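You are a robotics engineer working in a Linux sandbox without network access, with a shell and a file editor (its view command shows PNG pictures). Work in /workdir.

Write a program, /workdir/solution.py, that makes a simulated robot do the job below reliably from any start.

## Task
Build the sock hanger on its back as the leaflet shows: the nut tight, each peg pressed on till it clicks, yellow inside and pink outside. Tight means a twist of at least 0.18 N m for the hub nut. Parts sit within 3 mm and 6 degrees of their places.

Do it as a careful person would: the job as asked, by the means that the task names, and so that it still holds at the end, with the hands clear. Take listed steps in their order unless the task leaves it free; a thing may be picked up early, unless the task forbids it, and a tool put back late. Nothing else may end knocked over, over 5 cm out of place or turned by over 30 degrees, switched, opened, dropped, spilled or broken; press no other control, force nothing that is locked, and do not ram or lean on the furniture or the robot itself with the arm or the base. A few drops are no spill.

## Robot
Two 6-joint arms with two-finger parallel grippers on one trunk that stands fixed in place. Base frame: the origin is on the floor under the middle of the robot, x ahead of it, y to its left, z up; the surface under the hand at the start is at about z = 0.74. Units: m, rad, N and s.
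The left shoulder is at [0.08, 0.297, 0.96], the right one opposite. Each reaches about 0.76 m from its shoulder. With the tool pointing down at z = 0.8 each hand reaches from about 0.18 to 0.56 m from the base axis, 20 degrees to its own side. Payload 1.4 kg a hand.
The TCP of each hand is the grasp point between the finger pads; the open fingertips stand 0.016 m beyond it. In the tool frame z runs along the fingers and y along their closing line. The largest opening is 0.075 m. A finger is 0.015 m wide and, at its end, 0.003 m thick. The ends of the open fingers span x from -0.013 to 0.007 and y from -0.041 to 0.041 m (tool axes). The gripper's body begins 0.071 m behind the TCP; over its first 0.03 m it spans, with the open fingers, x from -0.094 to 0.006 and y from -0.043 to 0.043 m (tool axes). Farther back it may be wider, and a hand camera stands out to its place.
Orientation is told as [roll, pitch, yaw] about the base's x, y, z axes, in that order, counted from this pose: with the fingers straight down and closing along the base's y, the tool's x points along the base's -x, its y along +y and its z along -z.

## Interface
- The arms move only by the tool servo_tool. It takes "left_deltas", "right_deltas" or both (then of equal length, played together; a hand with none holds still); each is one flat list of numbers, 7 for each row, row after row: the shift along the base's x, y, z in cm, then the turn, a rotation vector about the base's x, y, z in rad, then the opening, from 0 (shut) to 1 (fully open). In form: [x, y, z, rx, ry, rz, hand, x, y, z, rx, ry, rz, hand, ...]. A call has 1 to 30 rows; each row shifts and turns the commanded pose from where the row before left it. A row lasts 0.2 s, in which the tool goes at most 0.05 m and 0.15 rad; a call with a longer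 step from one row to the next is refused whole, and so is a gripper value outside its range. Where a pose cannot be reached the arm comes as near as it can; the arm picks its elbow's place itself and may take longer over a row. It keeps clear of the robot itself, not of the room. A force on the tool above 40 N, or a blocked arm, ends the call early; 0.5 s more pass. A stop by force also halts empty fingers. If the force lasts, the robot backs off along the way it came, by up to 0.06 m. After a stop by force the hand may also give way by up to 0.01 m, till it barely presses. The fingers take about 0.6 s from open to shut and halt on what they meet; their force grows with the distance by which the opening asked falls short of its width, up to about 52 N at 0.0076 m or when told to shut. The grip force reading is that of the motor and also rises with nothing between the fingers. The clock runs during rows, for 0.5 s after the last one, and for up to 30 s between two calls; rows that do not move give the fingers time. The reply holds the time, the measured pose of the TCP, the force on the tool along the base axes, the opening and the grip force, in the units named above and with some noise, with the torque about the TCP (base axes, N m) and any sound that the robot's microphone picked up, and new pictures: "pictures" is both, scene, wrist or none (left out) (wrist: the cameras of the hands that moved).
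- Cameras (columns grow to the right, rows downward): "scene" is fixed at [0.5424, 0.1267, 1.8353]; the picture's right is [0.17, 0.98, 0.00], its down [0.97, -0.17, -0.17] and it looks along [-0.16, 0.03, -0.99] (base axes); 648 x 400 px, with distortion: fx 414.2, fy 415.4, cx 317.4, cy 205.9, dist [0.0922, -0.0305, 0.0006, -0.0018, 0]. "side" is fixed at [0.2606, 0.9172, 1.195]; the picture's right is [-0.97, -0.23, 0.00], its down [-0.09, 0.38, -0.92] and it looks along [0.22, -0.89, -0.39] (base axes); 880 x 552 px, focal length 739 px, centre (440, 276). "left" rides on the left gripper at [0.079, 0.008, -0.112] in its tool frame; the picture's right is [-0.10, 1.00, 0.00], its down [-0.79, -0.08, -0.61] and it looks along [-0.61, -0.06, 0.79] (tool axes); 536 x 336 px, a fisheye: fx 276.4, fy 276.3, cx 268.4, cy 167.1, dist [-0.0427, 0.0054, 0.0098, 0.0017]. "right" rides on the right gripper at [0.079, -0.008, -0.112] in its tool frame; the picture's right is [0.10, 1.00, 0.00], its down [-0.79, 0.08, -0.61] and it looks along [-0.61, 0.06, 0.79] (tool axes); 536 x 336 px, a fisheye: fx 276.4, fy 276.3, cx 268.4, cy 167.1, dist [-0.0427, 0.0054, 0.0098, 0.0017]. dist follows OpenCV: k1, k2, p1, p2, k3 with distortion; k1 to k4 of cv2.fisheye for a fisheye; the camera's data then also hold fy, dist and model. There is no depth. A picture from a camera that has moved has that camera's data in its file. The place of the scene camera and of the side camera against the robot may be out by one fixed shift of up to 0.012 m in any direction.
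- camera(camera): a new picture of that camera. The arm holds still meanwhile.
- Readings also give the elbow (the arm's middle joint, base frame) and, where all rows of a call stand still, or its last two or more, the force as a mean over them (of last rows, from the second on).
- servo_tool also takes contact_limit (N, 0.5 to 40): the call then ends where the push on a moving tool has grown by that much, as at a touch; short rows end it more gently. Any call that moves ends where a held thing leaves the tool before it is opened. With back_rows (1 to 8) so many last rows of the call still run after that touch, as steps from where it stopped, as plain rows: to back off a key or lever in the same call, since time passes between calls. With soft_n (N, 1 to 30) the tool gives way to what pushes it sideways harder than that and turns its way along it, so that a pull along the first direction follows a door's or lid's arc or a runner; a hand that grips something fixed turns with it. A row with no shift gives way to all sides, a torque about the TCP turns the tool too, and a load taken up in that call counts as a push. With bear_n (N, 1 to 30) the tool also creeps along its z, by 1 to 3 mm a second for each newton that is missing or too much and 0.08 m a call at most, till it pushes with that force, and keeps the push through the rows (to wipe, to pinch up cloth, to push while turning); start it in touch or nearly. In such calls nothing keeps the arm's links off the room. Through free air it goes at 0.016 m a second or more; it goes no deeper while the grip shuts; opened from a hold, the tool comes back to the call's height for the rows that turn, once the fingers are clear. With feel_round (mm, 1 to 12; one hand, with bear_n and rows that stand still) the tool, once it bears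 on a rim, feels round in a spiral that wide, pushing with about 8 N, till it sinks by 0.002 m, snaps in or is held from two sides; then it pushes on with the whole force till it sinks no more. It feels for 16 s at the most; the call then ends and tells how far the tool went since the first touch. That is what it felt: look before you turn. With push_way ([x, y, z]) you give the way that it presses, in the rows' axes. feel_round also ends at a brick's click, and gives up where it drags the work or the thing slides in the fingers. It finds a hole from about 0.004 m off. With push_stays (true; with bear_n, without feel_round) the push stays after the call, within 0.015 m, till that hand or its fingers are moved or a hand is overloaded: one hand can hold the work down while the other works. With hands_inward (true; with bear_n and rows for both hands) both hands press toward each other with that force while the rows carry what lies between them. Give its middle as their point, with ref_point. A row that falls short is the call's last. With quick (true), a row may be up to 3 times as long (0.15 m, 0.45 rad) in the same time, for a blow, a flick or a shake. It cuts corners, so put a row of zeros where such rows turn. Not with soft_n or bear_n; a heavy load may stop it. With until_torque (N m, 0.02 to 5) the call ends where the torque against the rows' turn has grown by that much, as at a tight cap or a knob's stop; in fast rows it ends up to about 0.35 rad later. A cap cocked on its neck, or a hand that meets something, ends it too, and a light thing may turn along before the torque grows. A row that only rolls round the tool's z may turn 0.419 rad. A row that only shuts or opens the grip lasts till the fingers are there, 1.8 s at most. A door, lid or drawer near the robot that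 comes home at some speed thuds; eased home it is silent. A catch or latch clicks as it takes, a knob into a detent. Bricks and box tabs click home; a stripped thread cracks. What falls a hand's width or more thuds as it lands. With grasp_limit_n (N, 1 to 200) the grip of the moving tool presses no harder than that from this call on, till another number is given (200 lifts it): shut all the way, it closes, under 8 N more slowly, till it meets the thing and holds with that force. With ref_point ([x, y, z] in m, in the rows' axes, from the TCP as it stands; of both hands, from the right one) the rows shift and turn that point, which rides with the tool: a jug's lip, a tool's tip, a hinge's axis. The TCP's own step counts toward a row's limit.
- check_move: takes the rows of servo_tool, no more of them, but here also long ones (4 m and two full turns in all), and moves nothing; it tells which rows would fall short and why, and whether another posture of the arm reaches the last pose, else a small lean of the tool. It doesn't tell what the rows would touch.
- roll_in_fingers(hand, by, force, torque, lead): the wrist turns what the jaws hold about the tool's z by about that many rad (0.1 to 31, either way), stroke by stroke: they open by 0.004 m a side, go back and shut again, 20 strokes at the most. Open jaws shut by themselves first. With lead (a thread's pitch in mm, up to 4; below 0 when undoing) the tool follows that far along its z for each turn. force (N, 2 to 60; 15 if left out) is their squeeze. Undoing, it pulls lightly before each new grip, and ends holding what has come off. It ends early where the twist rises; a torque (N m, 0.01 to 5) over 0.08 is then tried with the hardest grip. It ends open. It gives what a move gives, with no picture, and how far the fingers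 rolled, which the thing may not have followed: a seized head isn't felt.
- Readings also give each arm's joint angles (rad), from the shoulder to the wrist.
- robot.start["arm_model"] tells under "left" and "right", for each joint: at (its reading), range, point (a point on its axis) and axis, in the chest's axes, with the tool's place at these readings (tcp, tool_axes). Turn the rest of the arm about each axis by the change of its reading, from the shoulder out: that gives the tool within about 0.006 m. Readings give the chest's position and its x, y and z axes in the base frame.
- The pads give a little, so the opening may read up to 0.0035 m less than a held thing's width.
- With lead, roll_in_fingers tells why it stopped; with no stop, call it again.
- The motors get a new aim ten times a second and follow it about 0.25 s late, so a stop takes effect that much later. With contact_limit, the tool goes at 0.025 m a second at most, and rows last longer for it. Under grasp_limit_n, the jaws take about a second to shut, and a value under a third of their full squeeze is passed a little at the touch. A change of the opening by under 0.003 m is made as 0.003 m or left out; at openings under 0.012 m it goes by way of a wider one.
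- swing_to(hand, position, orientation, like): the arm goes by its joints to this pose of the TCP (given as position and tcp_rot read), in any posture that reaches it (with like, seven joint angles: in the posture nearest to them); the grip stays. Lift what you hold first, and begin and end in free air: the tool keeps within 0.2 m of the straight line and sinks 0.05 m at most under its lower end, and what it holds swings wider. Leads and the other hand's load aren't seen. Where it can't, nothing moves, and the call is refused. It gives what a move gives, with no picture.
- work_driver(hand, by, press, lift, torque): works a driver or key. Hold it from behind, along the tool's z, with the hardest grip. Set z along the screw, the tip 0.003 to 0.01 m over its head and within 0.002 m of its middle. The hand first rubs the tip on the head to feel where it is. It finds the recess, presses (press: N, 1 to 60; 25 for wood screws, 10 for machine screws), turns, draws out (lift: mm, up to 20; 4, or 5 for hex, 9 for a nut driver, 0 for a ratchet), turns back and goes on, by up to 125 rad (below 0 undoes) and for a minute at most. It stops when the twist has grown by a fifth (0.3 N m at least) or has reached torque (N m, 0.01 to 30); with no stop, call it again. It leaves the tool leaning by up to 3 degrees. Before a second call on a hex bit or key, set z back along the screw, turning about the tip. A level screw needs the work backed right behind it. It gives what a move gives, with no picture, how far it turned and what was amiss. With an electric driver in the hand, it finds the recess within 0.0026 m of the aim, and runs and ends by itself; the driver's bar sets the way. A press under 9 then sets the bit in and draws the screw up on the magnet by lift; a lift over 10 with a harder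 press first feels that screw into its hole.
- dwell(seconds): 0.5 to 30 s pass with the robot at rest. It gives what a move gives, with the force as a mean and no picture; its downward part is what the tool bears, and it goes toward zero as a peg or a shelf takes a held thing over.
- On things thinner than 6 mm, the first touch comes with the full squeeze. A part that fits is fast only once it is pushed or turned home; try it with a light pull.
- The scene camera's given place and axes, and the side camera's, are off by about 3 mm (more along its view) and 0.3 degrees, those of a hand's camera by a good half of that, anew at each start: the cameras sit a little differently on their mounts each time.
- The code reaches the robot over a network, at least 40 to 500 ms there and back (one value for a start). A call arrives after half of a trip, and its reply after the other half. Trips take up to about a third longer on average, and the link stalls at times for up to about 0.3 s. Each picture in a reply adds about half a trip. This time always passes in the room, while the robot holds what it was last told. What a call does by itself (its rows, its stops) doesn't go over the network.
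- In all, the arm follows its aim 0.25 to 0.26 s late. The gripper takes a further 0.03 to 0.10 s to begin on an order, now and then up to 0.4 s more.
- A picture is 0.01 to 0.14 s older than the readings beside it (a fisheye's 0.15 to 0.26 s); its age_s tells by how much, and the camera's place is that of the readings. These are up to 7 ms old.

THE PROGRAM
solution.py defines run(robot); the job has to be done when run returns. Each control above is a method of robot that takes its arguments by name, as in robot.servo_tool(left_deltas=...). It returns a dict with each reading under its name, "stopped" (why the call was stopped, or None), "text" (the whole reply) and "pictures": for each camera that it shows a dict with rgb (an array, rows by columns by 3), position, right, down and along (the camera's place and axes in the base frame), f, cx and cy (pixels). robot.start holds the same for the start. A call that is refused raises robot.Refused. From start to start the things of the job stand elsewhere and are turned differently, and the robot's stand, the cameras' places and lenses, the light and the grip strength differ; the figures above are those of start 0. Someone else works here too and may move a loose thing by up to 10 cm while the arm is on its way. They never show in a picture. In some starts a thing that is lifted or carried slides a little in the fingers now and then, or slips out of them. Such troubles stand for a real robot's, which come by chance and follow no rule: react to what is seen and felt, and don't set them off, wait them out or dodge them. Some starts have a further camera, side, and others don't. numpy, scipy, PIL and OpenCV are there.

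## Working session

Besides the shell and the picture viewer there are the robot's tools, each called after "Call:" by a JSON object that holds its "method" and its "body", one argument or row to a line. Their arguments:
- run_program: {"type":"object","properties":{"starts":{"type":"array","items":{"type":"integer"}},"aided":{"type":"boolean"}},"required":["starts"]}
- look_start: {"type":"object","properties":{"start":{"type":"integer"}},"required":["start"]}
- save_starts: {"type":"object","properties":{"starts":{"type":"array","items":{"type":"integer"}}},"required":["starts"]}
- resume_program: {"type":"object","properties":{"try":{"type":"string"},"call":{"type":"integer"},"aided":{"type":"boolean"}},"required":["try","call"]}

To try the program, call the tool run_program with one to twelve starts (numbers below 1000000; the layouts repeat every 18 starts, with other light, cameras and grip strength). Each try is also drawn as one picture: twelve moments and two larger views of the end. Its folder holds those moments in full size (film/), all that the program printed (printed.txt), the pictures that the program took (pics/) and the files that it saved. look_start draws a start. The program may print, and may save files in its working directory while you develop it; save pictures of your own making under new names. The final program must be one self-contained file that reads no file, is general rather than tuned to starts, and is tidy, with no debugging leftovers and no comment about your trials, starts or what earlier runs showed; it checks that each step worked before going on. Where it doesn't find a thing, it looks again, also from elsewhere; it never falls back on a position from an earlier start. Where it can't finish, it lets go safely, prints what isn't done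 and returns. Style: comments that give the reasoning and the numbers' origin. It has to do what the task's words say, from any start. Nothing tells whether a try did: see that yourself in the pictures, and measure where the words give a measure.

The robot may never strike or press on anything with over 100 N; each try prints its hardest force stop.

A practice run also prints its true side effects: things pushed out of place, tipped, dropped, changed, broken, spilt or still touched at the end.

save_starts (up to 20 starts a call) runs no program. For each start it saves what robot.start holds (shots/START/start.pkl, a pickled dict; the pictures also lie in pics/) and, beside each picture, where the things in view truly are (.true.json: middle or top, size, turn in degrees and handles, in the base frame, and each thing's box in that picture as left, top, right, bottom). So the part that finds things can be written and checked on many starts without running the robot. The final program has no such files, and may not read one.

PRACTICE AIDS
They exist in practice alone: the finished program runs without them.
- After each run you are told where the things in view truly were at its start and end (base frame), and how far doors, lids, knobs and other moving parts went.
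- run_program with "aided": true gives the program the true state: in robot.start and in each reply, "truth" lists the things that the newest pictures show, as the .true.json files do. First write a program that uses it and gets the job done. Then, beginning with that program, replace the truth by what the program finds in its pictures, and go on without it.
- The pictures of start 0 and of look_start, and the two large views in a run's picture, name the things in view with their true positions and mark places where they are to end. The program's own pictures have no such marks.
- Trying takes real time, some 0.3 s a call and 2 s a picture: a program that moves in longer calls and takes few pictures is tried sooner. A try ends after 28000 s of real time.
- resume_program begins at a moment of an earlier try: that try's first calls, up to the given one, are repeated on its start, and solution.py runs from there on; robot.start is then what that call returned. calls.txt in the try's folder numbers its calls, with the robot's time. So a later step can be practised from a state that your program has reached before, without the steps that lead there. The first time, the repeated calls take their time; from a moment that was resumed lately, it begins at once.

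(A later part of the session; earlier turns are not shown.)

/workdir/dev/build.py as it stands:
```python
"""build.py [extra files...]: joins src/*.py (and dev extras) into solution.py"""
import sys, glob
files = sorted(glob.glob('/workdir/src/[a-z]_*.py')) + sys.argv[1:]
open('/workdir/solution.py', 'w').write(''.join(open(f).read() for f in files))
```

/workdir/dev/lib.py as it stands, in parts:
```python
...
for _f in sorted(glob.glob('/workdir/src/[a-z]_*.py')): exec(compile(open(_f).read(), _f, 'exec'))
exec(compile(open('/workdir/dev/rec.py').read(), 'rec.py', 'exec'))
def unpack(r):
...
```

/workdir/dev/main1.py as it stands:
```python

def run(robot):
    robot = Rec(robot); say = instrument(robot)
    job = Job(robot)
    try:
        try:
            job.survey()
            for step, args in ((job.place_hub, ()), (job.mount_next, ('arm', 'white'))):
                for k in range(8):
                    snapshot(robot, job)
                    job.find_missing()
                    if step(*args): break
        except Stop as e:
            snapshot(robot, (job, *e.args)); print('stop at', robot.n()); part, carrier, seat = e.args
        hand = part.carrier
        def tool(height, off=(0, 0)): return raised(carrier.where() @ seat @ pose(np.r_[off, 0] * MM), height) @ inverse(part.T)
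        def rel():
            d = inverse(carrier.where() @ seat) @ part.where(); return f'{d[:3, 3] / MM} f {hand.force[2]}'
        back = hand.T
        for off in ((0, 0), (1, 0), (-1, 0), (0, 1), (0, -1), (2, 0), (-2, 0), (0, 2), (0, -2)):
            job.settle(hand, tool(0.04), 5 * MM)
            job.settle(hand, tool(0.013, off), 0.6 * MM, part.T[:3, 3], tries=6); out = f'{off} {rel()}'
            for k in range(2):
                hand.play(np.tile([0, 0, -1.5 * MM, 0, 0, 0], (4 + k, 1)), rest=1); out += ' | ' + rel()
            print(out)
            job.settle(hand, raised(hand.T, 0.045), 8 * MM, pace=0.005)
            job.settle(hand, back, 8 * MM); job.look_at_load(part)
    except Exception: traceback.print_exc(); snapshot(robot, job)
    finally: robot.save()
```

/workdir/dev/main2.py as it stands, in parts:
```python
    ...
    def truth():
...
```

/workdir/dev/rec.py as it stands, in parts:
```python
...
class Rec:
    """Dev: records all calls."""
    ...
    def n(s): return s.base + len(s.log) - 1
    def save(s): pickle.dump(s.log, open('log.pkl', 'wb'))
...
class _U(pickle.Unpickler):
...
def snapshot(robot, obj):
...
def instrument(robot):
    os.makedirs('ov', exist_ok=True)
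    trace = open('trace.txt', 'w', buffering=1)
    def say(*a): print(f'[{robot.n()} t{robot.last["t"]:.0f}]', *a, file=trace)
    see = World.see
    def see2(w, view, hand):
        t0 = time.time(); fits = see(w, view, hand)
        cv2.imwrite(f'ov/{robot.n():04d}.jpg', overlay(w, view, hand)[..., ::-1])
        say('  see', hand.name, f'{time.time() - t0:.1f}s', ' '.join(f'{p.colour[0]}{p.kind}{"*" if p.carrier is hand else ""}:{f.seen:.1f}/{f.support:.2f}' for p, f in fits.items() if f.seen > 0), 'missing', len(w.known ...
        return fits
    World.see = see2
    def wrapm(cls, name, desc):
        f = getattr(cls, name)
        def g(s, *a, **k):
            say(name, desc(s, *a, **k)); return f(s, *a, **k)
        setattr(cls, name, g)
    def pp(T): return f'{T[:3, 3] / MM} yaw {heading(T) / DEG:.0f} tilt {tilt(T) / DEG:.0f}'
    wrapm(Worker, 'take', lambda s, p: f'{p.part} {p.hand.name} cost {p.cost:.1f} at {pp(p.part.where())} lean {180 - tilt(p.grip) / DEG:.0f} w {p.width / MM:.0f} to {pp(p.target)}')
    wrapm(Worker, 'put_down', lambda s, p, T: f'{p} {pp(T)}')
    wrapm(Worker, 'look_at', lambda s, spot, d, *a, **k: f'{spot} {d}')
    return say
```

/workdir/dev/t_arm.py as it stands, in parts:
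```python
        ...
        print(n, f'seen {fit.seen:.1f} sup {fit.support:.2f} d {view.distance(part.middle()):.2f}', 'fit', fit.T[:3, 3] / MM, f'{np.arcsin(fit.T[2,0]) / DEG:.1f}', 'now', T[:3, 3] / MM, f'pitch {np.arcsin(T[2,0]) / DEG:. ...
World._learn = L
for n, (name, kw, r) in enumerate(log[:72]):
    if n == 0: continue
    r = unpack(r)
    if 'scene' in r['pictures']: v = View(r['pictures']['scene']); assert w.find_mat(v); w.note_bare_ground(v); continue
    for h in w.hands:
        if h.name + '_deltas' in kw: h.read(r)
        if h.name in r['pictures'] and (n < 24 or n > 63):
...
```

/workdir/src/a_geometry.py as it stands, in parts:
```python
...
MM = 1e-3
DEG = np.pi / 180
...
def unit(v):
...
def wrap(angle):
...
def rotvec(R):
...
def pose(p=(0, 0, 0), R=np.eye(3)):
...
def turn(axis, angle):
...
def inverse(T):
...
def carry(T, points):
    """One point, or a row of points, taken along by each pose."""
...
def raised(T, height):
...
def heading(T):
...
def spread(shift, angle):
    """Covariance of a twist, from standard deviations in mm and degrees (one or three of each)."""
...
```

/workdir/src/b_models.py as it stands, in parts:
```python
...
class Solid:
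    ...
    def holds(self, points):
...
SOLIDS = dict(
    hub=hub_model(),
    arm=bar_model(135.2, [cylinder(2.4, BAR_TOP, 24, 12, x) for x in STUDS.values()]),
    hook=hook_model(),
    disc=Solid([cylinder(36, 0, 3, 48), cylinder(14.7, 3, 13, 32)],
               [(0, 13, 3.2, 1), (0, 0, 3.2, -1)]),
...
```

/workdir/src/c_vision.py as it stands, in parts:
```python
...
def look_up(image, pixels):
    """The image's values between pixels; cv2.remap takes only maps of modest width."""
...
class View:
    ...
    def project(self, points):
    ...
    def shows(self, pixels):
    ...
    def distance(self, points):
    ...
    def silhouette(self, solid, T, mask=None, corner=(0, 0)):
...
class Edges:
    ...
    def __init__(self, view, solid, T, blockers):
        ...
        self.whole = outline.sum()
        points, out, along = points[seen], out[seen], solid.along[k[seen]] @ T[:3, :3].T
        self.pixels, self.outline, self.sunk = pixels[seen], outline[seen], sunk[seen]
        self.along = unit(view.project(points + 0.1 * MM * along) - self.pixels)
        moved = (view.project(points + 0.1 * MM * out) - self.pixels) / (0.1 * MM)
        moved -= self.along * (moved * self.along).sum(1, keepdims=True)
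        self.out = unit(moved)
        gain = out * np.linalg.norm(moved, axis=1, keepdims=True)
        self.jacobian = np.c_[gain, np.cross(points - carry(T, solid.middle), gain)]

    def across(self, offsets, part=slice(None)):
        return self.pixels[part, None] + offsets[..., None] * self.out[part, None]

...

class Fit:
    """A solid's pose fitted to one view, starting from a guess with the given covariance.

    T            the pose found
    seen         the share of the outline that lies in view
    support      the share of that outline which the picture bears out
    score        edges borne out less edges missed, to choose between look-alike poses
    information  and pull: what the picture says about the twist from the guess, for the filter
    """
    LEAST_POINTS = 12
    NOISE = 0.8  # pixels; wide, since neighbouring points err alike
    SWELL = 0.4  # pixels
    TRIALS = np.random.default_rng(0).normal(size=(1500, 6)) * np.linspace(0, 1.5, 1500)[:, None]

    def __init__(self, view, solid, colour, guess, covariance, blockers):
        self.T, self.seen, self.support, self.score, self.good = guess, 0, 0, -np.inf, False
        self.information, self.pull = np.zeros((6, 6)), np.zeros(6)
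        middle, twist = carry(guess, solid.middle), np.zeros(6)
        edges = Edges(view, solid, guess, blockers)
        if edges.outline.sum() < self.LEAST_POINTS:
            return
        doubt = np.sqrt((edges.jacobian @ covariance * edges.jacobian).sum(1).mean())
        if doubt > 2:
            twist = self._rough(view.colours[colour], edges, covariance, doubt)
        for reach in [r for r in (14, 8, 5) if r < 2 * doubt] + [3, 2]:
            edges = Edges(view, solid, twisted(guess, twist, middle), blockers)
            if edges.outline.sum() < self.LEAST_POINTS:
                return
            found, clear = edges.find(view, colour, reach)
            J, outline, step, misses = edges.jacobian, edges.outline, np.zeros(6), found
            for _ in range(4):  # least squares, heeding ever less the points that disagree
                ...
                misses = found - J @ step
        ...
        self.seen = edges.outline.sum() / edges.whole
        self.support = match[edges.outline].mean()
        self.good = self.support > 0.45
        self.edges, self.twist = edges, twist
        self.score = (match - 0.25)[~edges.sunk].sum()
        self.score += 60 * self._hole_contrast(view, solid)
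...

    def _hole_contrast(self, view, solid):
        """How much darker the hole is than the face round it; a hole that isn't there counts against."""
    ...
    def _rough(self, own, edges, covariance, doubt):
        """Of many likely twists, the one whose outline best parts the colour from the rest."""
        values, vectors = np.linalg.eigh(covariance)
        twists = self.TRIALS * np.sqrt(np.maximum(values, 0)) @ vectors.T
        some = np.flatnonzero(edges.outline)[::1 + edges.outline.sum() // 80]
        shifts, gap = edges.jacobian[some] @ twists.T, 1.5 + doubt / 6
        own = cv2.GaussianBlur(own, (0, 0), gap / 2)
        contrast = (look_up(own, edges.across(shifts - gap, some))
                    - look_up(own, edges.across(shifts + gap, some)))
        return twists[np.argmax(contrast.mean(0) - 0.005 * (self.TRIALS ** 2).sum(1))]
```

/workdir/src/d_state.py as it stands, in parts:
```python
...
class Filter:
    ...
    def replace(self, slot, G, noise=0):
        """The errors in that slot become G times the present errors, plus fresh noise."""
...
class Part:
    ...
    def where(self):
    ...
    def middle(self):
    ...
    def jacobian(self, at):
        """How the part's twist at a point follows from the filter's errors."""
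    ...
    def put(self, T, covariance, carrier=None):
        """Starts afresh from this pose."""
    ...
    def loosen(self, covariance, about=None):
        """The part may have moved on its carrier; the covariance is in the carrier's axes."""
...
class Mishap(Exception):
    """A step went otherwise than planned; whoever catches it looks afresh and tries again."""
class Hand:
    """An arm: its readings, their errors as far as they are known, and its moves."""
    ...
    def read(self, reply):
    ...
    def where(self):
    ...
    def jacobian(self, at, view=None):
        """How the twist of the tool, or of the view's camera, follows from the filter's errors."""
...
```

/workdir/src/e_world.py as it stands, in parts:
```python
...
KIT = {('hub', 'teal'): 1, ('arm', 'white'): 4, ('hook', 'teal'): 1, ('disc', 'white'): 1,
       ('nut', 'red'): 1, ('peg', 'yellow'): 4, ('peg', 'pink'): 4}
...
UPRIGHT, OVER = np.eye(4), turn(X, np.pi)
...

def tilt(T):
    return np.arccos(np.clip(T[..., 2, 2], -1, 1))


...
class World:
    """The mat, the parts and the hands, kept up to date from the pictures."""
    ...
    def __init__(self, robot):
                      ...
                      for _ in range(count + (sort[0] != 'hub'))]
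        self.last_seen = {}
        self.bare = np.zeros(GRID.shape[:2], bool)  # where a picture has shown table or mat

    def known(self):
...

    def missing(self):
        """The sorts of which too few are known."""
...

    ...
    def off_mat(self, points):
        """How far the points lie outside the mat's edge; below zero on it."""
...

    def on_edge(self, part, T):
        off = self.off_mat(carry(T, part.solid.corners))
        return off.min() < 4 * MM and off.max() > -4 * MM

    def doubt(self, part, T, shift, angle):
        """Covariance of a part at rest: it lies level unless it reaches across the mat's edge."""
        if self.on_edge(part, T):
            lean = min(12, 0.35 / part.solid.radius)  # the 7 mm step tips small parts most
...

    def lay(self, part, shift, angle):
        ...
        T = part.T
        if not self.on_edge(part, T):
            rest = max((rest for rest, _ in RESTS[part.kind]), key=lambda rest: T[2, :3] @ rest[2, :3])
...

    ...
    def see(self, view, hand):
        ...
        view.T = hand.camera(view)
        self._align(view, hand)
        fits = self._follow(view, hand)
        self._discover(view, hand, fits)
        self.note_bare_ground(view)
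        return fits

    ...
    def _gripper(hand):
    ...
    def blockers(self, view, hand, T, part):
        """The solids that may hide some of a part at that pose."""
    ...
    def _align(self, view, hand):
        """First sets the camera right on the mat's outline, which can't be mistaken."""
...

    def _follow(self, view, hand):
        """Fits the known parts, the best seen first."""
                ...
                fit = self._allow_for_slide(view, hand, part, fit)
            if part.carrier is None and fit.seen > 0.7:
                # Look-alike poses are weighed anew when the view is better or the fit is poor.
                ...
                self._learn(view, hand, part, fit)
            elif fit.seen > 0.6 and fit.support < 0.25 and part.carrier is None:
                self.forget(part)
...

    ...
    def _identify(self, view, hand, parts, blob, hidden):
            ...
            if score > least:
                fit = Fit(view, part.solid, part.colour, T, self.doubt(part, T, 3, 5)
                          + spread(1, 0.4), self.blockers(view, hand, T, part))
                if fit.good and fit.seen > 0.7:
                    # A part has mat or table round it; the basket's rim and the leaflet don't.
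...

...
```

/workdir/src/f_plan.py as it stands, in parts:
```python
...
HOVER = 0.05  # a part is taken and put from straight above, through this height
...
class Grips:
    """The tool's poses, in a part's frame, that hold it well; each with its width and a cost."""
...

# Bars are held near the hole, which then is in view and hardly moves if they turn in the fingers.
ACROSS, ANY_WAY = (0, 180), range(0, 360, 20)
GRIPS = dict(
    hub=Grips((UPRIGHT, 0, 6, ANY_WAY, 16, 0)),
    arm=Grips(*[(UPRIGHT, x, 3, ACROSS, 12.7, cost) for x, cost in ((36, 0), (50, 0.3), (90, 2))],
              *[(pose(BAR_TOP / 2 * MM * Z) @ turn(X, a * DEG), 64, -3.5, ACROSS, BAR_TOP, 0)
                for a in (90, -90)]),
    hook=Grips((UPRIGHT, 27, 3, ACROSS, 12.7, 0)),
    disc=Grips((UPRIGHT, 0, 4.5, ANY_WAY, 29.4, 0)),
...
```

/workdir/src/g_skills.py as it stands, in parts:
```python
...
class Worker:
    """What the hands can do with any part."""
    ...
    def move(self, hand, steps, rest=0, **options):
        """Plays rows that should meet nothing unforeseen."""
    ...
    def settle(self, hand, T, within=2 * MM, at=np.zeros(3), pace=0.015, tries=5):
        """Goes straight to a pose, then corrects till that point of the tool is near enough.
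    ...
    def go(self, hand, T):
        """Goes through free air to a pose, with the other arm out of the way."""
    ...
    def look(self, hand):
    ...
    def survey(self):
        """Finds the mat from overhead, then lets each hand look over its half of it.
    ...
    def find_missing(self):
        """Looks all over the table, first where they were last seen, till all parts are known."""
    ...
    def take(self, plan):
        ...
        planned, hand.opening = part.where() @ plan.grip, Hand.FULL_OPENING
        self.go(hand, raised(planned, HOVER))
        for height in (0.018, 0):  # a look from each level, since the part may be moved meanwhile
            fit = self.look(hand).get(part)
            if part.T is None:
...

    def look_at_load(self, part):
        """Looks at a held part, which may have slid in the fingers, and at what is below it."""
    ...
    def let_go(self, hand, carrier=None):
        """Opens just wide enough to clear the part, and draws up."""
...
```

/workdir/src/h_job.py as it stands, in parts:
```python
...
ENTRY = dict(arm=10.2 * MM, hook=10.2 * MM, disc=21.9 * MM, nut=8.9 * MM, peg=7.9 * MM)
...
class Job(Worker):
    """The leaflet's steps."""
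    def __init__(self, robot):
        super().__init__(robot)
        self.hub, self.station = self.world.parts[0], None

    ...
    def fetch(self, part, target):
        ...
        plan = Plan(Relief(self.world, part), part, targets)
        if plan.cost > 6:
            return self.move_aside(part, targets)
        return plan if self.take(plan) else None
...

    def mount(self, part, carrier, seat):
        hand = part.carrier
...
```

View /workdir/v/a.png

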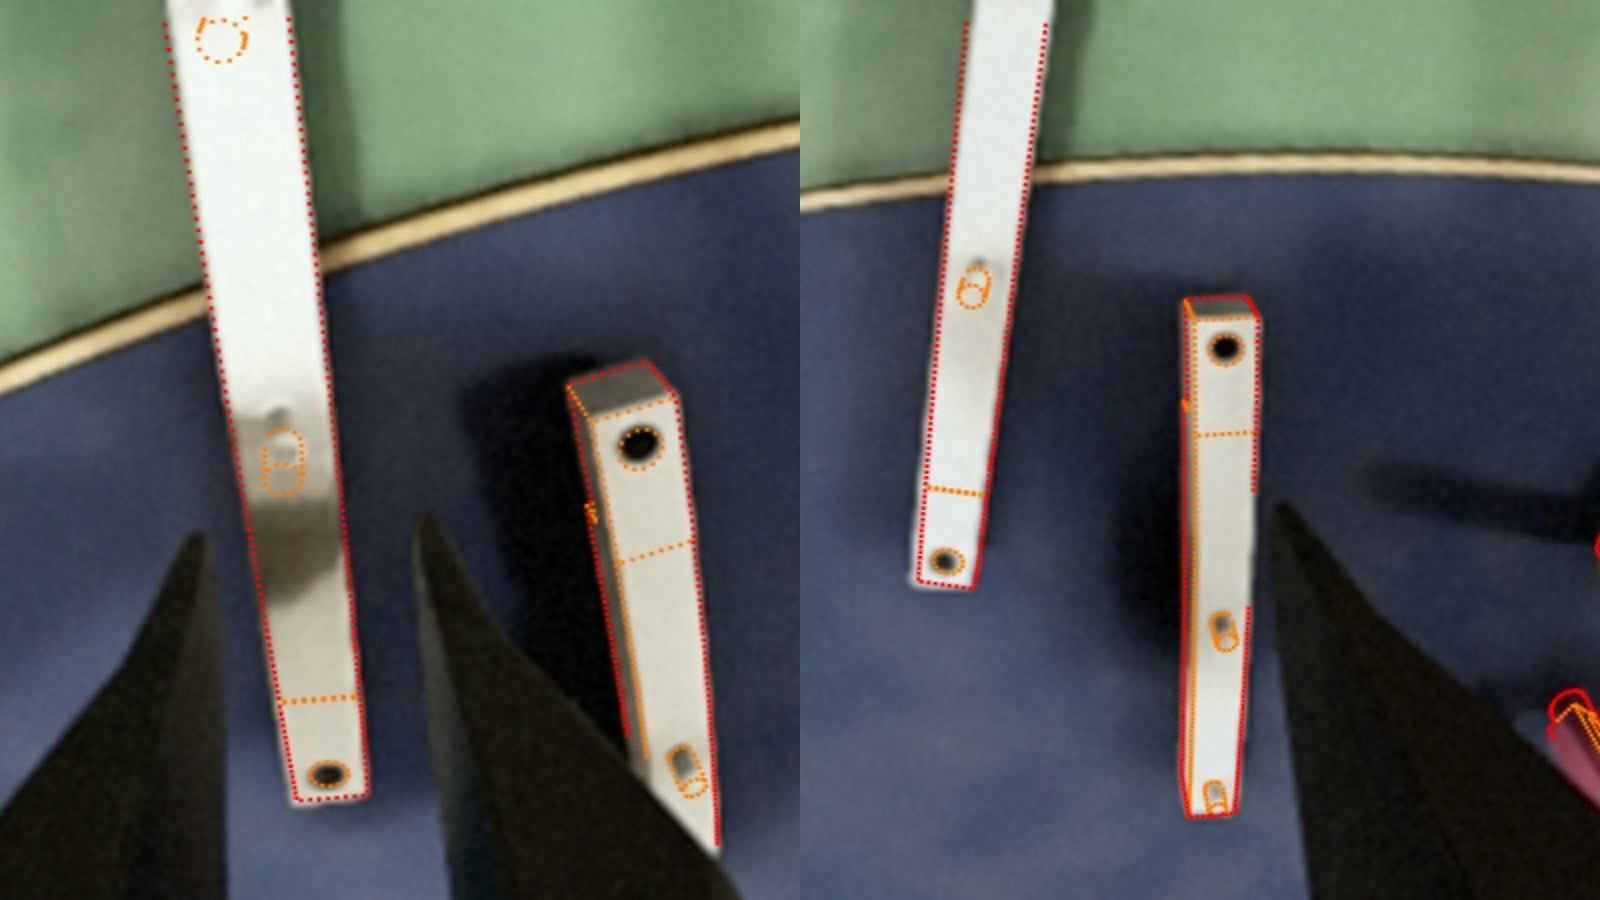

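```bash
cd /workdir; python - <<'EOF'
import re
def sub(f, a, b, n=1):
    s = open(f).read(); assert s.count(a) >= 1, (f, a); open(f, 'w').write(s.replace(a, b))
w = 'src/e_world.py'
sub(w, '''    def on_edge(self, part, T):
        off = self.off_mat(carry(T, part.solid.corners))
        return off.min() < 4 * MM and off.max() > -4 * MM
''', '''    def may_lean(self, part, T):
        """Whether it reaches onto the mat with its middle too far out to be sure to lie flat."""
        return (self.off_mat(carry(T, part.solid.corners)).min() < 4 * MM
                and self.off_mat(carry(T, part.solid.middle)) > -8 * MM)
''')
sub(w, '''        """Covariance of a part at rest: it lies level unless it reaches across the mat's edge."""
        if self.on_edge(part, T):''', '''        """Covariance of a part at rest."""
        if self.may_lean(part, T):''')
sub(w, 'if not self.on_edge(part, T):', 'if not self.may_lean(part, T):')
sub(w, '''        self.last_seen = {}
''', '''        self.hub, self.last_seen = self.parts[0], {}
''')
sub(w, '''    def missing(self):''', '''    def hanger(self):
        """The hub and all that is on it."""
        return [part for part in self.known()
                if part is self.hub or isinstance(part.carrier, Part)]

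    def missing(self):''')
sub(w, '''        self._align(view, hand)
        fits''', '''        self._align(view, hand)
        self._regain(view, hand)
        fits''')
sub(w, '''    def _follow(self, view, hand):''', '''    def _regain(self, view, hand):
        """Finds the hanger by its colours if it has slid or turned too far for the edge fits."""
        parts, hub = self.hanger(), self.hub
        if len(parts) < 2 or view.distance(hub.middle()) > self.FARTHEST:
            return
        points = [carry(inverse(hub.T) @ part.where(), TOPS[part.kind]) for part in parts]
        hidden = np.zeros(view.size[::-1], np.uint8)
        for solid, T in self._gripper(hand) + [(part.solid, part.where()) for part in self.known()
                                               if part.carrier is hand]:
            view.silhouette(solid, T, hidden)
        shown = np.pad(view.shows(view.pixels) & (hidden == 0), 0)
        maps = {colour: cv2.GaussianBlur(shown * (view.colours[colour] - view.colours['ground']),
                                         (0, 0), 2) for colour in {part.colour for part in parts}}

        def scores(T):
            return sum(look_up(maps[part.colour], view.project(carry(T, own))).sum(-1)
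                       for part, own in zip(parts, points))

        count = sum(look_up(np.float32(shown), view.project(carry(hub.T, own))).sum() for own in points)
        if count < 40 or scores(hub.T) > 0.6 * count:
            return
        best, trials = hub.T, Fit.TRIALS[:, :3]
        for shift, angle in ((20, 20), (8, 8), (3, 3), (1, 1)):
            T = best @ pose(trials * [1, 1, 0] * shift * MM) @ turn(Z, trials[:, 2] * angle * DEG)
            best = T[scores(T).argmax()]
        if scores(best) > max(scores(hub.T) + 0.2 * count, 0.5 * count):
            hub.put(best, self.doubt(hub, best, 2, 1.5))

    def _follow(self, view, hand):''')
sub(w, '''            if part.carrier is None and fit.seen > 0.7:''', '''            loose = part.carrier is None and not any(other.carrier is part for other in self.parts)
            if loose and fit.seen > 0.7:''')
sub(w, '''fit.support < 0.25 and part.carrier is None:''', '''fit.support < 0.25 and loose:''')
sub(w, '''def tilt(T):''', '''def top_points(kind, count=40):
    """Some points on a part that show from above even in the finished hanger."""
    skin = SOLIDS[kind].skin(3)
    radius = np.linalg.norm(skin[:, :2], axis=1)
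    hidden = SOLIDS[kind].holds(skin + 1.5 * MM * Z) | ~SOLIDS[kind].holds(skin - MM * Z)
    skin = skin[~hidden & (radius > dict(hub=38, arm=20, hook=20, disc=15).get(kind, -1) * MM)]
    return skin[np.random.default_rng(0).permutation(len(skin))[:count]]


TOPS = {kind: top_points(kind, 4 if kind in ('peg', 'nut') else 40) for kind, _ in KIT}


def tilt(T):''')
sub(w, 'shown = np.pad(view.shows(view.pixels) & (hidden == 0), 0)', 'shown = view.shows(view.pixels) & (hidden == 0)')
p = 'src/f_plan.py'
sub(p, '''# Bars are held near the hole, which then is in view and hardly moves if they turn in the fingers.
ACROSS, ANY_WAY = (0, 180), range(0, 360, 20)''', '''# Bars are held near the hole, which then hardly moves if they turn in the fingers, and best with
# the hole toward the camera, which then looks steeply down on hole and pin.
ACROSS, ANY_WAY = (0, 180), range(0, 360, 20)''')
sub(p, '''    arm=Grips(*[(UPRIGHT, x, 3, ACROSS, 12.7, cost) for x, cost in ((36, 0), (50, 0.3), (90, 2))],''',
 '''    arm=Grips(*[(UPRIGHT, x, 3, [way], 12.7, cost + way / 360) for way in ACROSS
                for x, cost in ((30, 0), (50, 0.5), (90, 2))],''')
sub(p, '''    hook=Grips((UPRIGHT, 27, 3, ACROSS, 12.7, 0)),''', '''    hook=Grips(*[(UPRIGHT, 27, 3, [way], 12.7, way / 360) for way in ACROSS]),''')
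g = 'src/g_skills.py'
sub(g, '''        self.go(hand, raised(planned, HOVER))
''', '''        self.go(hand, raised(planned, HOVER))
        part.loosen(self.world.doubt(part, part.T, 2, 2))  # so the close looks count the most
''')
j = 'src/h_job.py'
s = open(j).read()
s = s[:s.index('    def mount(self')]
s = s.replace("self.hub, self.station = self.world.parts[0], None", "self.hub, self.station = self.world.hub, None")
s = s.replace("        if plan.cost > 6:\n", "        # How high a leaning part lies isn't known well enough to bring its hole over a pin.\n        if plan.cost > 6 or self.world.may_lean(part, part.T):\n")
s += '''    def aim(self, part, carrier, seat):
        """Brings a held part to just above its pin, by what the hand's camera shows."""
        hand, entry = part.carrier, ENTRY[part.kind]

        def tool(height):
            return raised(carrier.where() @ seat, height) @ inverse(part.T)

        # The fingers hide what is right below them, so the first look is from farther back.
        above = tool(entry + 0.035)
        ahead = carry(inverse(above), carrier.where()[:3, 3])[0]
        self.go(hand, pose(-unit(above[:3, 0] * [1, 1, 0]) * np.clip(0.01 - ahead, 0, 0.07)) @ above)
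        fits = self.look_at_load(part)
        if not any(fits[other].good for other in self.world.hanger() if other in fits):
            raise Mishap('the hanger is not clearly seen')
        self.settle(hand, tool(entry + 0.035), 5 * MM)
        self.settle(hand, tool(entry + 8 * MM), 2 * MM, part.T[:3, 3])
        self.look_at_load(part)
        self.settle(hand, tool(entry + 3 * MM), MM, part.T[:3, 3])

    def height_over(self, part, carrier, seat):
        return (inverse(carrier.where() @ seat) @ part.where())[2, 3]

    def press(self, hand, force, **options):
        reply = self.move(hand, [], rest=3, bear_n=force, push_way=[0, 0, -1], **options)
        self.hub.loosen(spread([2, 2, 0], [0, 0, 2]))  # the hanger may have slid on the mat
        return reply

    def mount(self, part, carrier, seat):
        hand = part.carrier
        for _ in range(5):
            self.aim(part, carrier, seat)
            self.press(hand, 8, feel_round=4)
            if self.height_over(part, carrier, seat) < ENTRY[part.kind] - 6.5 * MM:
                break
            self.settle(hand, raised(hand.T, 0.03), 8 * MM, pace=0.005)
        else:
            raise Mishap(f'the {part} does not go on')
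        self.let_go(hand, carrier)
        part.put(seat, spread([0.3, 0.3, 0.3], [0.3, 0.3, 1.5]), carrier)
        hand.opening = Hand.FULL_OPENING
        self.move(hand, [], rest=1)
        self.look(hand)
'''
open(j, 'w').write(s)
r = 'dev/rec.py'
sub(r, '''    return say
''', '''    def truth(p):
        ts = robot.last.get('truth', []); ts = ts['things'] if isinstance(ts, dict) else ts
        c = [t for t in ts if p.kind == [k for k in ('nut', 'peg', 'arm', 'hub', 'hook', 'disc') if k in t['name']][0]]
        t = min(c, key=lambda t: np.linalg.norm(t['centre'] - p.middle()), default=None)
        return t if t and np.linalg.norm(t['centre'] - p.middle()) < 0.04 else None
    def err(p):
        t = truth(p)
        if t is None: return None
        dy = wrap((t['yaw'] + (90 if p.kind == 'hub' else 0)) * DEG - heading(p.where()))
        if p.kind == 'peg': dy = wrap(2 * dy) / 2
        return np.r_[(t['centre'] - p.middle()) / MM, 0 if p.kind in ('disc', 'nut') else dy / DEG, t['tilt'] - tilt(p.where()) / DEG]
    ctx = {}
    def rel():
        part, carrier, seat = ctx['m']; d = inverse(carrier.where() @ seat) @ part.where()
        return f'{d[:3, 3] / MM} rot {rotvec(d[:3, :3]) / DEG}'
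    aim = Job.aim
    def aim2(s, part, carrier, seat):
        ctx['m'] = part, carrier, seat; aim(s, part, carrier, seat); say('aimed', part, rel())
    Job.aim = aim2
    lal = Worker.look_at_load
    def lal2(s, part):
        try: return lal(s, part)
        finally:
            if part.T is not None:
                a, b = err(part), err(ctx['m'][1]) if 'm' in ctx and ctx['m'][0] is part else None
                say('    inhand', part.T[:3, 3] / MM, 'err', a, 'carrier err', b, 'REL', None if a is None or b is None else (ctx['m'][1].where() @ ctx['m'][2])[:3, :3].T @ (a - b)[:3])
    Worker.look_at_load = lal2
    press = Job.press
    def press2(s, hand, force, **o):
        t0 = robot.last['t']; r = press(s, hand, force, **o)
        say('PRESS', force, o, f'{r["t"] - t0:.0f}s', rel() if 'm' in ctx else '', 'f', hand.force, extra(r)); return r
    Job.press = press2
    regain = World._regain
    def regain2(w, view, hand):
        a = w.hub.T; regain(w, view, hand)
        if a is not w.hub.T: say('REGAIN', pp(a), '->', pp(w.hub.T))
    World._regain = regain2
    say.err, say.pp, say.rel, say.ctx = err, pp, rel, ctx
    return say
def extra(r): return {k: r[k] for k in r if not k.startswith(('left_', 'right_', 'chest', 'text', 'pic', 'truth')) and k != 't' and r[k] is not None}
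''')
open('dev/main1.py', 'w').write('''
def run(robot):
    robot = Rec(robot); say = instrument(robot)
    job = Job(robot)
    try:
        job.survey()
        for step, args in ((job.place_hub, ()), (job.mount_next, ('arm', 'white')), (job.mount_next, ('hook', 'teal')), (job.mount_next, ('disc', 'white'))):
            for k in range(14):
                snapshot(robot, job)
                job.find_missing()
                if step(*args): break
        print('done at', robot.n())
    except Exception: print(traceback.format_exc()[-500:]); snapshot(robot, job)
    finally: robot.save()
''')
EOF
python dev/build.py dev/rec.py dev/main1.py; cd dev; python -c "
from lib import *
print({k: len(v) for k, v in TOPS.items()})"; python t_arm.py
```

```text
{'hub': 40, 'arm': 40, 'hook': 40, 'disc': 40, 'nut': 4, 'peg': 4}
5 seen 0.8 sup 0.92 d 0.32 fit [276.06 240.93 747.33] 0.1 now [289.16 238.22 746.95] pitch 0.0 roll -0.0 yaw -13.2 [3.64 3.77 0.38] [0.3  0.29 0.84]
11 seen 0.9 sup 0.90 d 0.29 fit [287.21 236.51 746.79] 0.5 now [288.27 236.96 746.8 ] pitch 0.2 roll 0.1 yaw -13.0 [1.44 1.76 0.37] [0.29 0.27 0.47]
18 seen 0.8 sup 0.72 d 0.42 fit [289.56 237.24 746.67] 0.1 now [288.98 236.54 746.84] pitch 0.1 roll 0.1 yaw -12.7 [1.17 1.36 0.35] [0.29 0.25 0.39]
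20 seen 1.0 sup 0.68 d 0.38 fit [288.57 235.41 746.19] 0.5 now [288.96 236.35 746.78] pitch 0.2 roll 0.1 yaw -12.8 [1.16 1.29 0.34] [0.29 0.24 0.36]
22 seen 0.5 sup 0.73 d 0.33 fit [289.19 237.01 746.75] 0.4 now [289.01 236.5  746.77] pitch 0.2 roll 0.1 yaw -12.7 [1.13 1.23 0.33] [0.29 0.24 0.35]
66 seen 0.8 sup 0.96 d 0.21 fit [287.82 237.51 746.37] 0.3 now [288.91 236.83 746.72] pitch 0.3 roll 0.1 yaw -12.7 [1.07 1.14 0.33] [0.29 0.23 0.29]
68 seen 0.8 sup 0.97 d 0.18 fit [288.43 236.97 746.38] 0.3 now [289.05 236.99 746.68] pitch 0.3 roll 0.2 yaw -12.7 [1.04 1.11 0.32] [0.28 0.22 0.25]
71 seen 0.8 sup 0.89 d 0.15 fit [289.32 236.68 746.95] -0.1 now [289.12 237.05 746.83] pitch 0.1 roll 0.1 yaw -12.7 [0.96 1.06 0.31] [0.28 0.2  0.22]
```

```bash
cd /workdir/dev; cat >> t_arm.py <<'EOF'
EOF
python - <<'EOF'
s = open('t_arm.py').read()
s = s.replace("World._learn = L", '''World._learn = L
F = Fit.__init__
def F2(s, view, solid, colour, guess, cov, bl):
    F(s, view, solid, colour, guess, cov, bl)
    if solid is SOLIDS['arm'] and np.linalg.norm(carry(guess, solid.middle)[:2] - [0.343, 0.228]) < 0.03 and n in (5, 11, 66, 71):
        print('      fit', carry(s.T, solid.middle) / MM, f'yaw {heading(s.T) / DEG:.0f} tilt {tilt(s.T) / DEG:.0f} seen {s.seen:.2f} sup {s.support:.2f} score {s.score:.0f} hole {s._hole_contrast(view, solid):.2f}')
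Fit.__init__ = F2''')
open('t_arm.py', 'w').write(s)
EOF
python t_arm.py | cut -c1-150
```

```text
      fit [362.62 221.22 759.68] yaw 167 tilt 0 seen 1.00 sup 0.67 score 49 hole -0.50
      fit [354.43 222.85 758.6 ] yaw -13 tilt 0 seen 0.93 sup 0.73 score 54 hole -0.50
      fit [364.37 221.98 753.13] yaw 167 tilt 89 seen 1.00 sup 0.48 score 34 hole 0.00
      fit [353.7  216.88 752.61] yaw -14 tilt 90 seen 0.93 sup 0.60 score 14 hole -0.50
      fit [342.16 218.71 752.58] yaw -13 tilt 91 seen 0.86 sup 0.62 score 45 hole 0.00
      fit [363.84 214.25 753.62] yaw 168 tilt 91 seen 1.00 sup 0.50 score 34 hole 0.00
      fit [343.46 226.24 752.99] yaw -12 tilt 89 seen 0.87 sup 0.56 score 46 hole 0.00
      fit [359.81 222.63 752.98] yaw -12 tilt 90 seen 1.00 sup 0.43 score -2 hole -0.50
      fit [338.61 226.54 759.45] yaw -13 tilt 1 seen 0.82 sup 0.92 score 128 hole 0.00
5 seen 0.8 sup 0.92 d 0.32 fit [276.06 240.93 747.33] 0.1 now [289.16 238.22 746.95] pitch 0.0 roll -0.0 yaw -13.2 [3.64 3.77 0.38] [0.3  0.29 0.84]
      fit [349.41 220.97 759.26] yaw -13 tilt 6 seen 0.89 sup 0.90 score 112 hole 0.00
11 seen 0.9 sup 0.90 d 0.29 fit [287.21 236.51 746.79] 0.5 now [288.27 236.96 746.8 ] pitch 0.2 roll 0.1 yaw -13.0 [1.44 1.76 0.37] [0.29 0.27 0.47]
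18 seen 0.8 sup 0.72 d 0.42 fit [289.56 237.24 746.67] 0.1 now [288.98 236.54 746.84] pitch 0.1 roll 0.1 yaw -12.7 [1.17 1.36 0.35] [0.29 0.25 0.39]
20 seen 1.0 sup 0.68 d 0.38 fit [288.57 235.41 746.19] 0.5 now [288.96 236.35 746.78] pitch 0.2 roll 0.1 yaw -12.8 [1.16 1.29 0.34] [0.29 0.24 0.36]
22 seen 0.5 sup 0.73 d 0.33 fit [289.19 237.01 746.75] 0.4 now [289.01 236.5  746.77] pitch 0.2 roll 0.1 yaw -12.7 [1.13 1.23 0.33] [0.29 0.24 0.35]
      fit [350.39 223.43 758.69] yaw -13 tilt 1 seen 0.79 sup 0.96 score 124 hole 0.00
      fit [354.26 218.61 752.97] yaw -13 tilt 90 seen 0.83 sup 0.55 score 49 hole 0.00
      fit [372.61 222.53 752.72] yaw -12 tilt 90 seen 1.00 sup 0.44 score 39 hole 0.00
66 seen 0.8 sup 0.96 d 0.21 fit [287.82 237.51 746.37] 0.3 now [288.91 236.83 746.72] pitch 0.3 roll 0.1 yaw -12.7 [1.07 1.14 0.33] [0.29 0.23 0.29]
68 seen 0.8 sup 0.97 d 0.18 fit [288.43 236.97 746.38] 0.3 now [289.05 236.99 746.68] pitch 0.3 roll 0.2 yaw -12.7 [1.04 1.11 0.32] [0.28 0.22 0.25]
      fit [351.97 222.57 758.83] yaw -13 tilt 0 seen 0.82 sup 0.89 score 117 hole 0.00
      fit [359.92 220.78 758.38] yaw 167 tilt 1 seen 0.84 sup 0.83 score 69 hole -0.50
      fit [356.91 221.46 757.92] yaw -13 tilt 1 seen 0.85 sup 0.85 score 111 hole 0.00
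      fit [355.91 217.49 753.19] yaw -13 tilt 90 seen 0.83 sup 0.20 score -13 hole 0.00
      fit [356.38 217.82 752.77] yaw 168 tilt 90 seen 0.86 sup 0.21 score -9 hole 0.00
      fit [358.75 224.56 752.48] yaw -12 tilt 90 seen 0.87 sup 0.32 score 12 hole 0.00
71 seen 0.8 sup 0.89 d 0.15 fit [289.32 236.68 746.95] -0.1 now [289.12 237.05 746.83] pitch 0.1 roll 0.1 yaw -12.7 [0.96 1.06 0.31] [0.28 0.2  0.22]
```

```bash
cd /workdir; cat dev/par.sh; cat > dev/ed.py <<'EOF'
def sub(f, a, b):
    f = '/workdir/' + f
    s = open(f).read(); assert s.count(a) == 1, (f, s.count(a), a); open(f, 'w').write(s.replace(a, b))
def cut(f, a, b, new):
    """replace from a up to (not including) b; b None = end"""
    f = '/workdir/' + f
    s = open(f).read(); assert s.count(a) == 1, (f, s.count(a), a); i = s.index(a); j = len(s) if b is None else s.index(b, i + 1)
    open(f, 'w').write(s[:i] + new + s[j:])
A, B, C, D, E, F, G, H = ['src/' + n + '.py' for n in 'a_geometry b_models c_vision d_state e_world f_plan g_skills h_job'.split()]
EOF
cd dev; python - <<'EOF'
from ed import *
sub(C, '''        self.jacobian = np.c_[gain, np.cross(points - carry(T, solid.middle), gain)]
''', '''        self.jacobian = np.c_[gain, np.cross(points - carry(T, solid.middle), gain)]
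        # A bar's few end points say as much as the many along its sides.
        self.rarity = 1 / (4 + ((self.out @ self.out[self.outline].T) ** 2).sum(1))
''')
sub(C, '''    TRIALS = np.random.default_rng(0).normal(size=(1500, 6)) * np.linspace(0, 1.5, 1500)[:, None]
''', '')
sub(C, '''class Fit:
''', '''def scattered(rounds, count, size):
    """Trial steps for a random search: from none to long, each in only some of the directions."""
    random, shape = np.random.default_rng(0), (rounds, count, size)
    return random.normal(size=shape) * (random.random(shape) < 0.6) * np.linspace(0, 1.5, count)[:, None]


class Fit:
''')
sub(C, '''    SWELL = 0.4  # pixels
''', '''    SWELL = 0.4  # pixels
    TRIALS = scattered(3, 500, 6)
''')
cut(C, '''        values, vectors = np.linalg.eigh(covariance)''', None, '''        values, vectors = np.linalg.eigh(covariance)
        scale = np.sqrt(np.maximum(values, 0))[:, None] * vectors.T
        shares = np.cumsum(edges.rarity * edges.outline)
        some = np.searchsorted(shares, np.linspace(0.005, 0.995, 80) * shares[-1])
        best = np.zeros(6)
        for trials, gap in zip(self.TRIALS, 1.5 + doubt / np.array([5, 7, 12])):
            shifts = edges.jacobian[some] @ ((best + trials) @ scale).T
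            blurred = cv2.GaussianBlur(own, (0, 0), gap / 2)
            contrast = (look_up(blurred, edges.across(shifts - gap, some))
                        - look_up(blurred, edges.across(shifts + gap, some)))
            best = best + trials[np.argmax(contrast.mean(0) - 0.005 * ((best + trials) ** 2).sum(1))]
        return best @ scale
''')
sub(C, '''        self.support = match[edges.outline].mean()
''', '''        say = np.sqrt(edges.rarity)
        say /= say[edges.outline].mean()
        self.support = (say * match)[edges.outline].mean()
''')
sub(C, 'self.score = (match - 0.25)[~edges.sunk].sum()', 'self.score = (say * (match - 0.25))[~edges.sunk].sum()')
sub(C, '''        doubt = np.sqrt((edges.jacobian @ covariance * edges.jacobian).sum(1).mean())
''', '''        doubt = np.sqrt(np.average((edges.jacobian @ covariance * edges.jacobian).sum(1),
                                   weights=edges.rarity))
''')
sub(E, '''                fit = Fit(view, part.solid, part.colour, T, self.doubt(part, T, 3, 5)
                          + spread(1, 0.4), self.blockers(view, hand, T, part))
''', '''                doubt = self.doubt(part, T, 3, 5) + spread(1, 0.4)
                if part.kind == 'arm':  # the template says little about where it is lengthwise
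                    doubt[:3, :3] += np.outer(T[:3, 0], T[:3, 0]) * 0.012 ** 2
                fit = Fit(view, part.solid, part.colour, T, doubt, self.blockers(view, hand, T, part))
''')
sub(E, '''        best, trials = hub.T, Fit.TRIALS[:, :3]
        for shift, angle in ((20, 20), (8, 8), (3, 3), (1, 1)):
            T = best @ pose(trials * [1, 1, 0] * shift * MM) @ turn(Z, trials[:, 2] * angle * DEG)
''', '''        best = hub.T
        for trials in scattered(5, 800, 3) * np.reshape([25, 25, 10, 4, 1.5], (5, 1, 1)):  # mm and degrees
            T = best @ pose(trials * [MM, MM, 0]) @ turn(Z, trials[:, 2] * DEG)
''')
EOF
python t_arm.py | cut -c1-150 | grep -v fit.*hole; bash par.sh
```

```text
#!/bin/bash
# par.sh script args... : runs the args in two halves
s=$1; shift; export OMP_NUM_THREADS=1 OPENBLAS_NUM_THREADS=1
n=$(( ($# + 1) / 2 ))
python $s "${@:1:n}" > /tmp/p1.txt 2>&1 &
python $s "${@:n+1}" > /tmp/p2.txt 2>&1
wait; cat /tmp/p1.txt /tmp/p2.txt
5 seen 0.8 sup 0.91 d 0.32 fit [275.6  241.38 747.95] 0.2 now [276.27 241.06 746.94] pitch 0.1 roll -0.0 yaw -13.2 [3.64 3.77 0.38] [0.3  0.29 0.83]
11 seen 0.9 sup 0.93 d 0.30 fit [402.08 210.49 746.07] 0.4 now [402.04 209.8  746.86] pitch 0.1 roll -0.0 yaw 167.2 [1.84 1.91 0.37] [0.3  0.28 0.58]
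18 seen 0.8 sup 0.86 d 0.42 fit [402.62 212.38 745.9 ] 0.3 now [402.51 211.44 746.75] pitch 0.2 roll -0.1 yaw 167.3 [1.2  1.24 0.35] [0.3  0.26 0.47]
20 seen 1.0 sup 0.85 d 0.38 fit [403.13 211.69 746.07] 0.2 now [402.53 211.47 746.74] pitch 0.2 roll -0.1 yaw 167.2 [1.17 1.15 0.33] [0.29 0.25 0.42]
22 seen 0.5 sup 0.90 d 0.33 fit [401.95 212.28 746.88] 0.2 now [402.37 211.76 746.77] pitch 0.2 roll -0.1 yaw 167.2 [1.14 1.12 0.32] [0.29 0.24 0.4 ]
66 seen 0.8 sup 0.96 d 0.21 fit [401.27 212.65 745.94] 0.4 now [402.27 211.87 746.68] pitch 0.2 roll -0.1 yaw 167.2 [1.06 1.05 0.3 ] [0.29 0.23 0.31]
68 seen 0.7 sup 0.96 d 0.18 fit [401.92 211.78 745.99] 0.5 now [402.33 211.89 746.58] pitch 0.3 roll -0.1 yaw 167.1 [0.99 0.98 0.27] [0.29 0.21 0.26]
71 seen 0.8 sup 0.90 d 0.15 fit [401.88 211.74 746.13] 0.5 now [402.35 212.06 746.49] pitch 0.4 roll -0.1 yaw 167.2 [0.95 0.94 0.25] [0.28 0.19 0.23]
```

```bash
cd /workdir/dev; bash par.sh t_survey.py 0 1 2 4 5 6 8 9 10 11 15 16 | cut -c1-420
```

```text
007_start0 | 21s | 16 | shift | [-2.19 -2.27  0.49]
007_start1 | 23s | 16 | shift | [-4.16 -5.26  0.45] | pink peg d=[-2.14  0.57 -0.03] yaw 33 tilt 0/0
007_start2 | 22s | 16 | shift | [-1.58 -2.3   0.51] | white arm d=[-10.98  -0.15  -0.52] yaw -179 tilt 0/0
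007_start4 | 22s | 16 | shift | [-0.13  0.15  0.49] | white arm d=[ 3.73 -5.39 11.72] yaw 2 tilt 6/90 | white disc d=[-3.36 -0.36  4.2 ] yaw 0 tilt 4/6 | pink peg d=[-2.94  1.47  0.01] yaw -39 tilt 0/0 | pink peg d=[ 2.   -1.06  0.03] yaw -80 tilt 1/0 | pink peg d=[ 0.01 -0.28 -0.03] yaw -36 tilt 1/0
007_start5 | 18s | 16 | shift | [5.25 5.74 0.49]
007_start6 | 23s | 16 | shift | [4.34 7.69 0.4 ] | red nut d=[ 0.83  2.32 -0.39] yaw 0 tilt 180/0 | yellow peg d=[-2.07  0.11  0.06] yaw 14 tilt 0/0 | yellow peg d=[ 2.74 -2.09  0.15] yaw 13 tilt 1/0 | pink peg d=[-2.4   0.03  0.08] yaw 13 tilt 0/0 | pink peg d=[-0.1  -1.13 -0.06] yaw 26 tilt 1/0
007_start8 | 24s | 15 | shift | [ 0.4  -6.13  0.49] | MISSING hub nut [0.443, 0.367, 0.75] | yellow peg d=[ 3.58 -3.49  0.06] yaw -90 tilt 1/0
007_start9 | 20s | 14 | shift | [ 5.23 -0.06  0.47] | MISSING hanger hook [0.455, -0.245, 0.755] | MISSING yellow hanger peg [0.38, -0.345, 0.78] | teal hub d=[ 0.43  1.23 -0.18] yaw 90 tilt 0/0 | white arm d=[ 3.19 -0.03 -0.49] yaw -180 tilt 0/0 | yellow peg d=[ 4.42 -0.28  0.1 ] yaw 3 tilt 0/0 | pink peg d=[-0.02 -0.64 -0.  ] yaw 36 tilt 0/0 | pink peg d=[ 4.42 -0.97  0.05] yaw 4 tilt 0/0
007_start10 | 21s | 16 | shift | [-1.44  1.27  0.49]
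007_start11 | 21s | 16 | shift | [ 2.37 -1.54  0.47] | white arm d=[-3.12  2.31 -0.6 ] yaw 1 tilt 4/0 | yellow peg d=[ 3.61 -1.21  0.01] yaw 56 tilt 1/0 | pink peg d=[ 0.39 -1.49  0.07] yaw -32 tilt 1/0
007_start15 | 18s | 16 | shift | [2.23 7.12 0.48] | yellow peg d=[ 1.41 -2.45  0.05] yaw 21 tilt 0/0 | pink peg d=[-1.12 -0.86  0.02] yaw -23 tilt 0/0 | pink peg d=[-2.36 -2.11 -0.02] yaw 36 tilt 1/0
007_start16 | 24s | 16 | shift | [8.12 2.23 0.47] | yellow peg d=[ 0.44  0.2  -0.01] yaw -53 tilt 1/0 | pink peg d=[-1.07  1.15  0.03] yaw 23 tilt 1/0
```

```bash
cd /workdir; python dev/build.py dev/rec.py dev/main1.py
```

```text
(no output)
```

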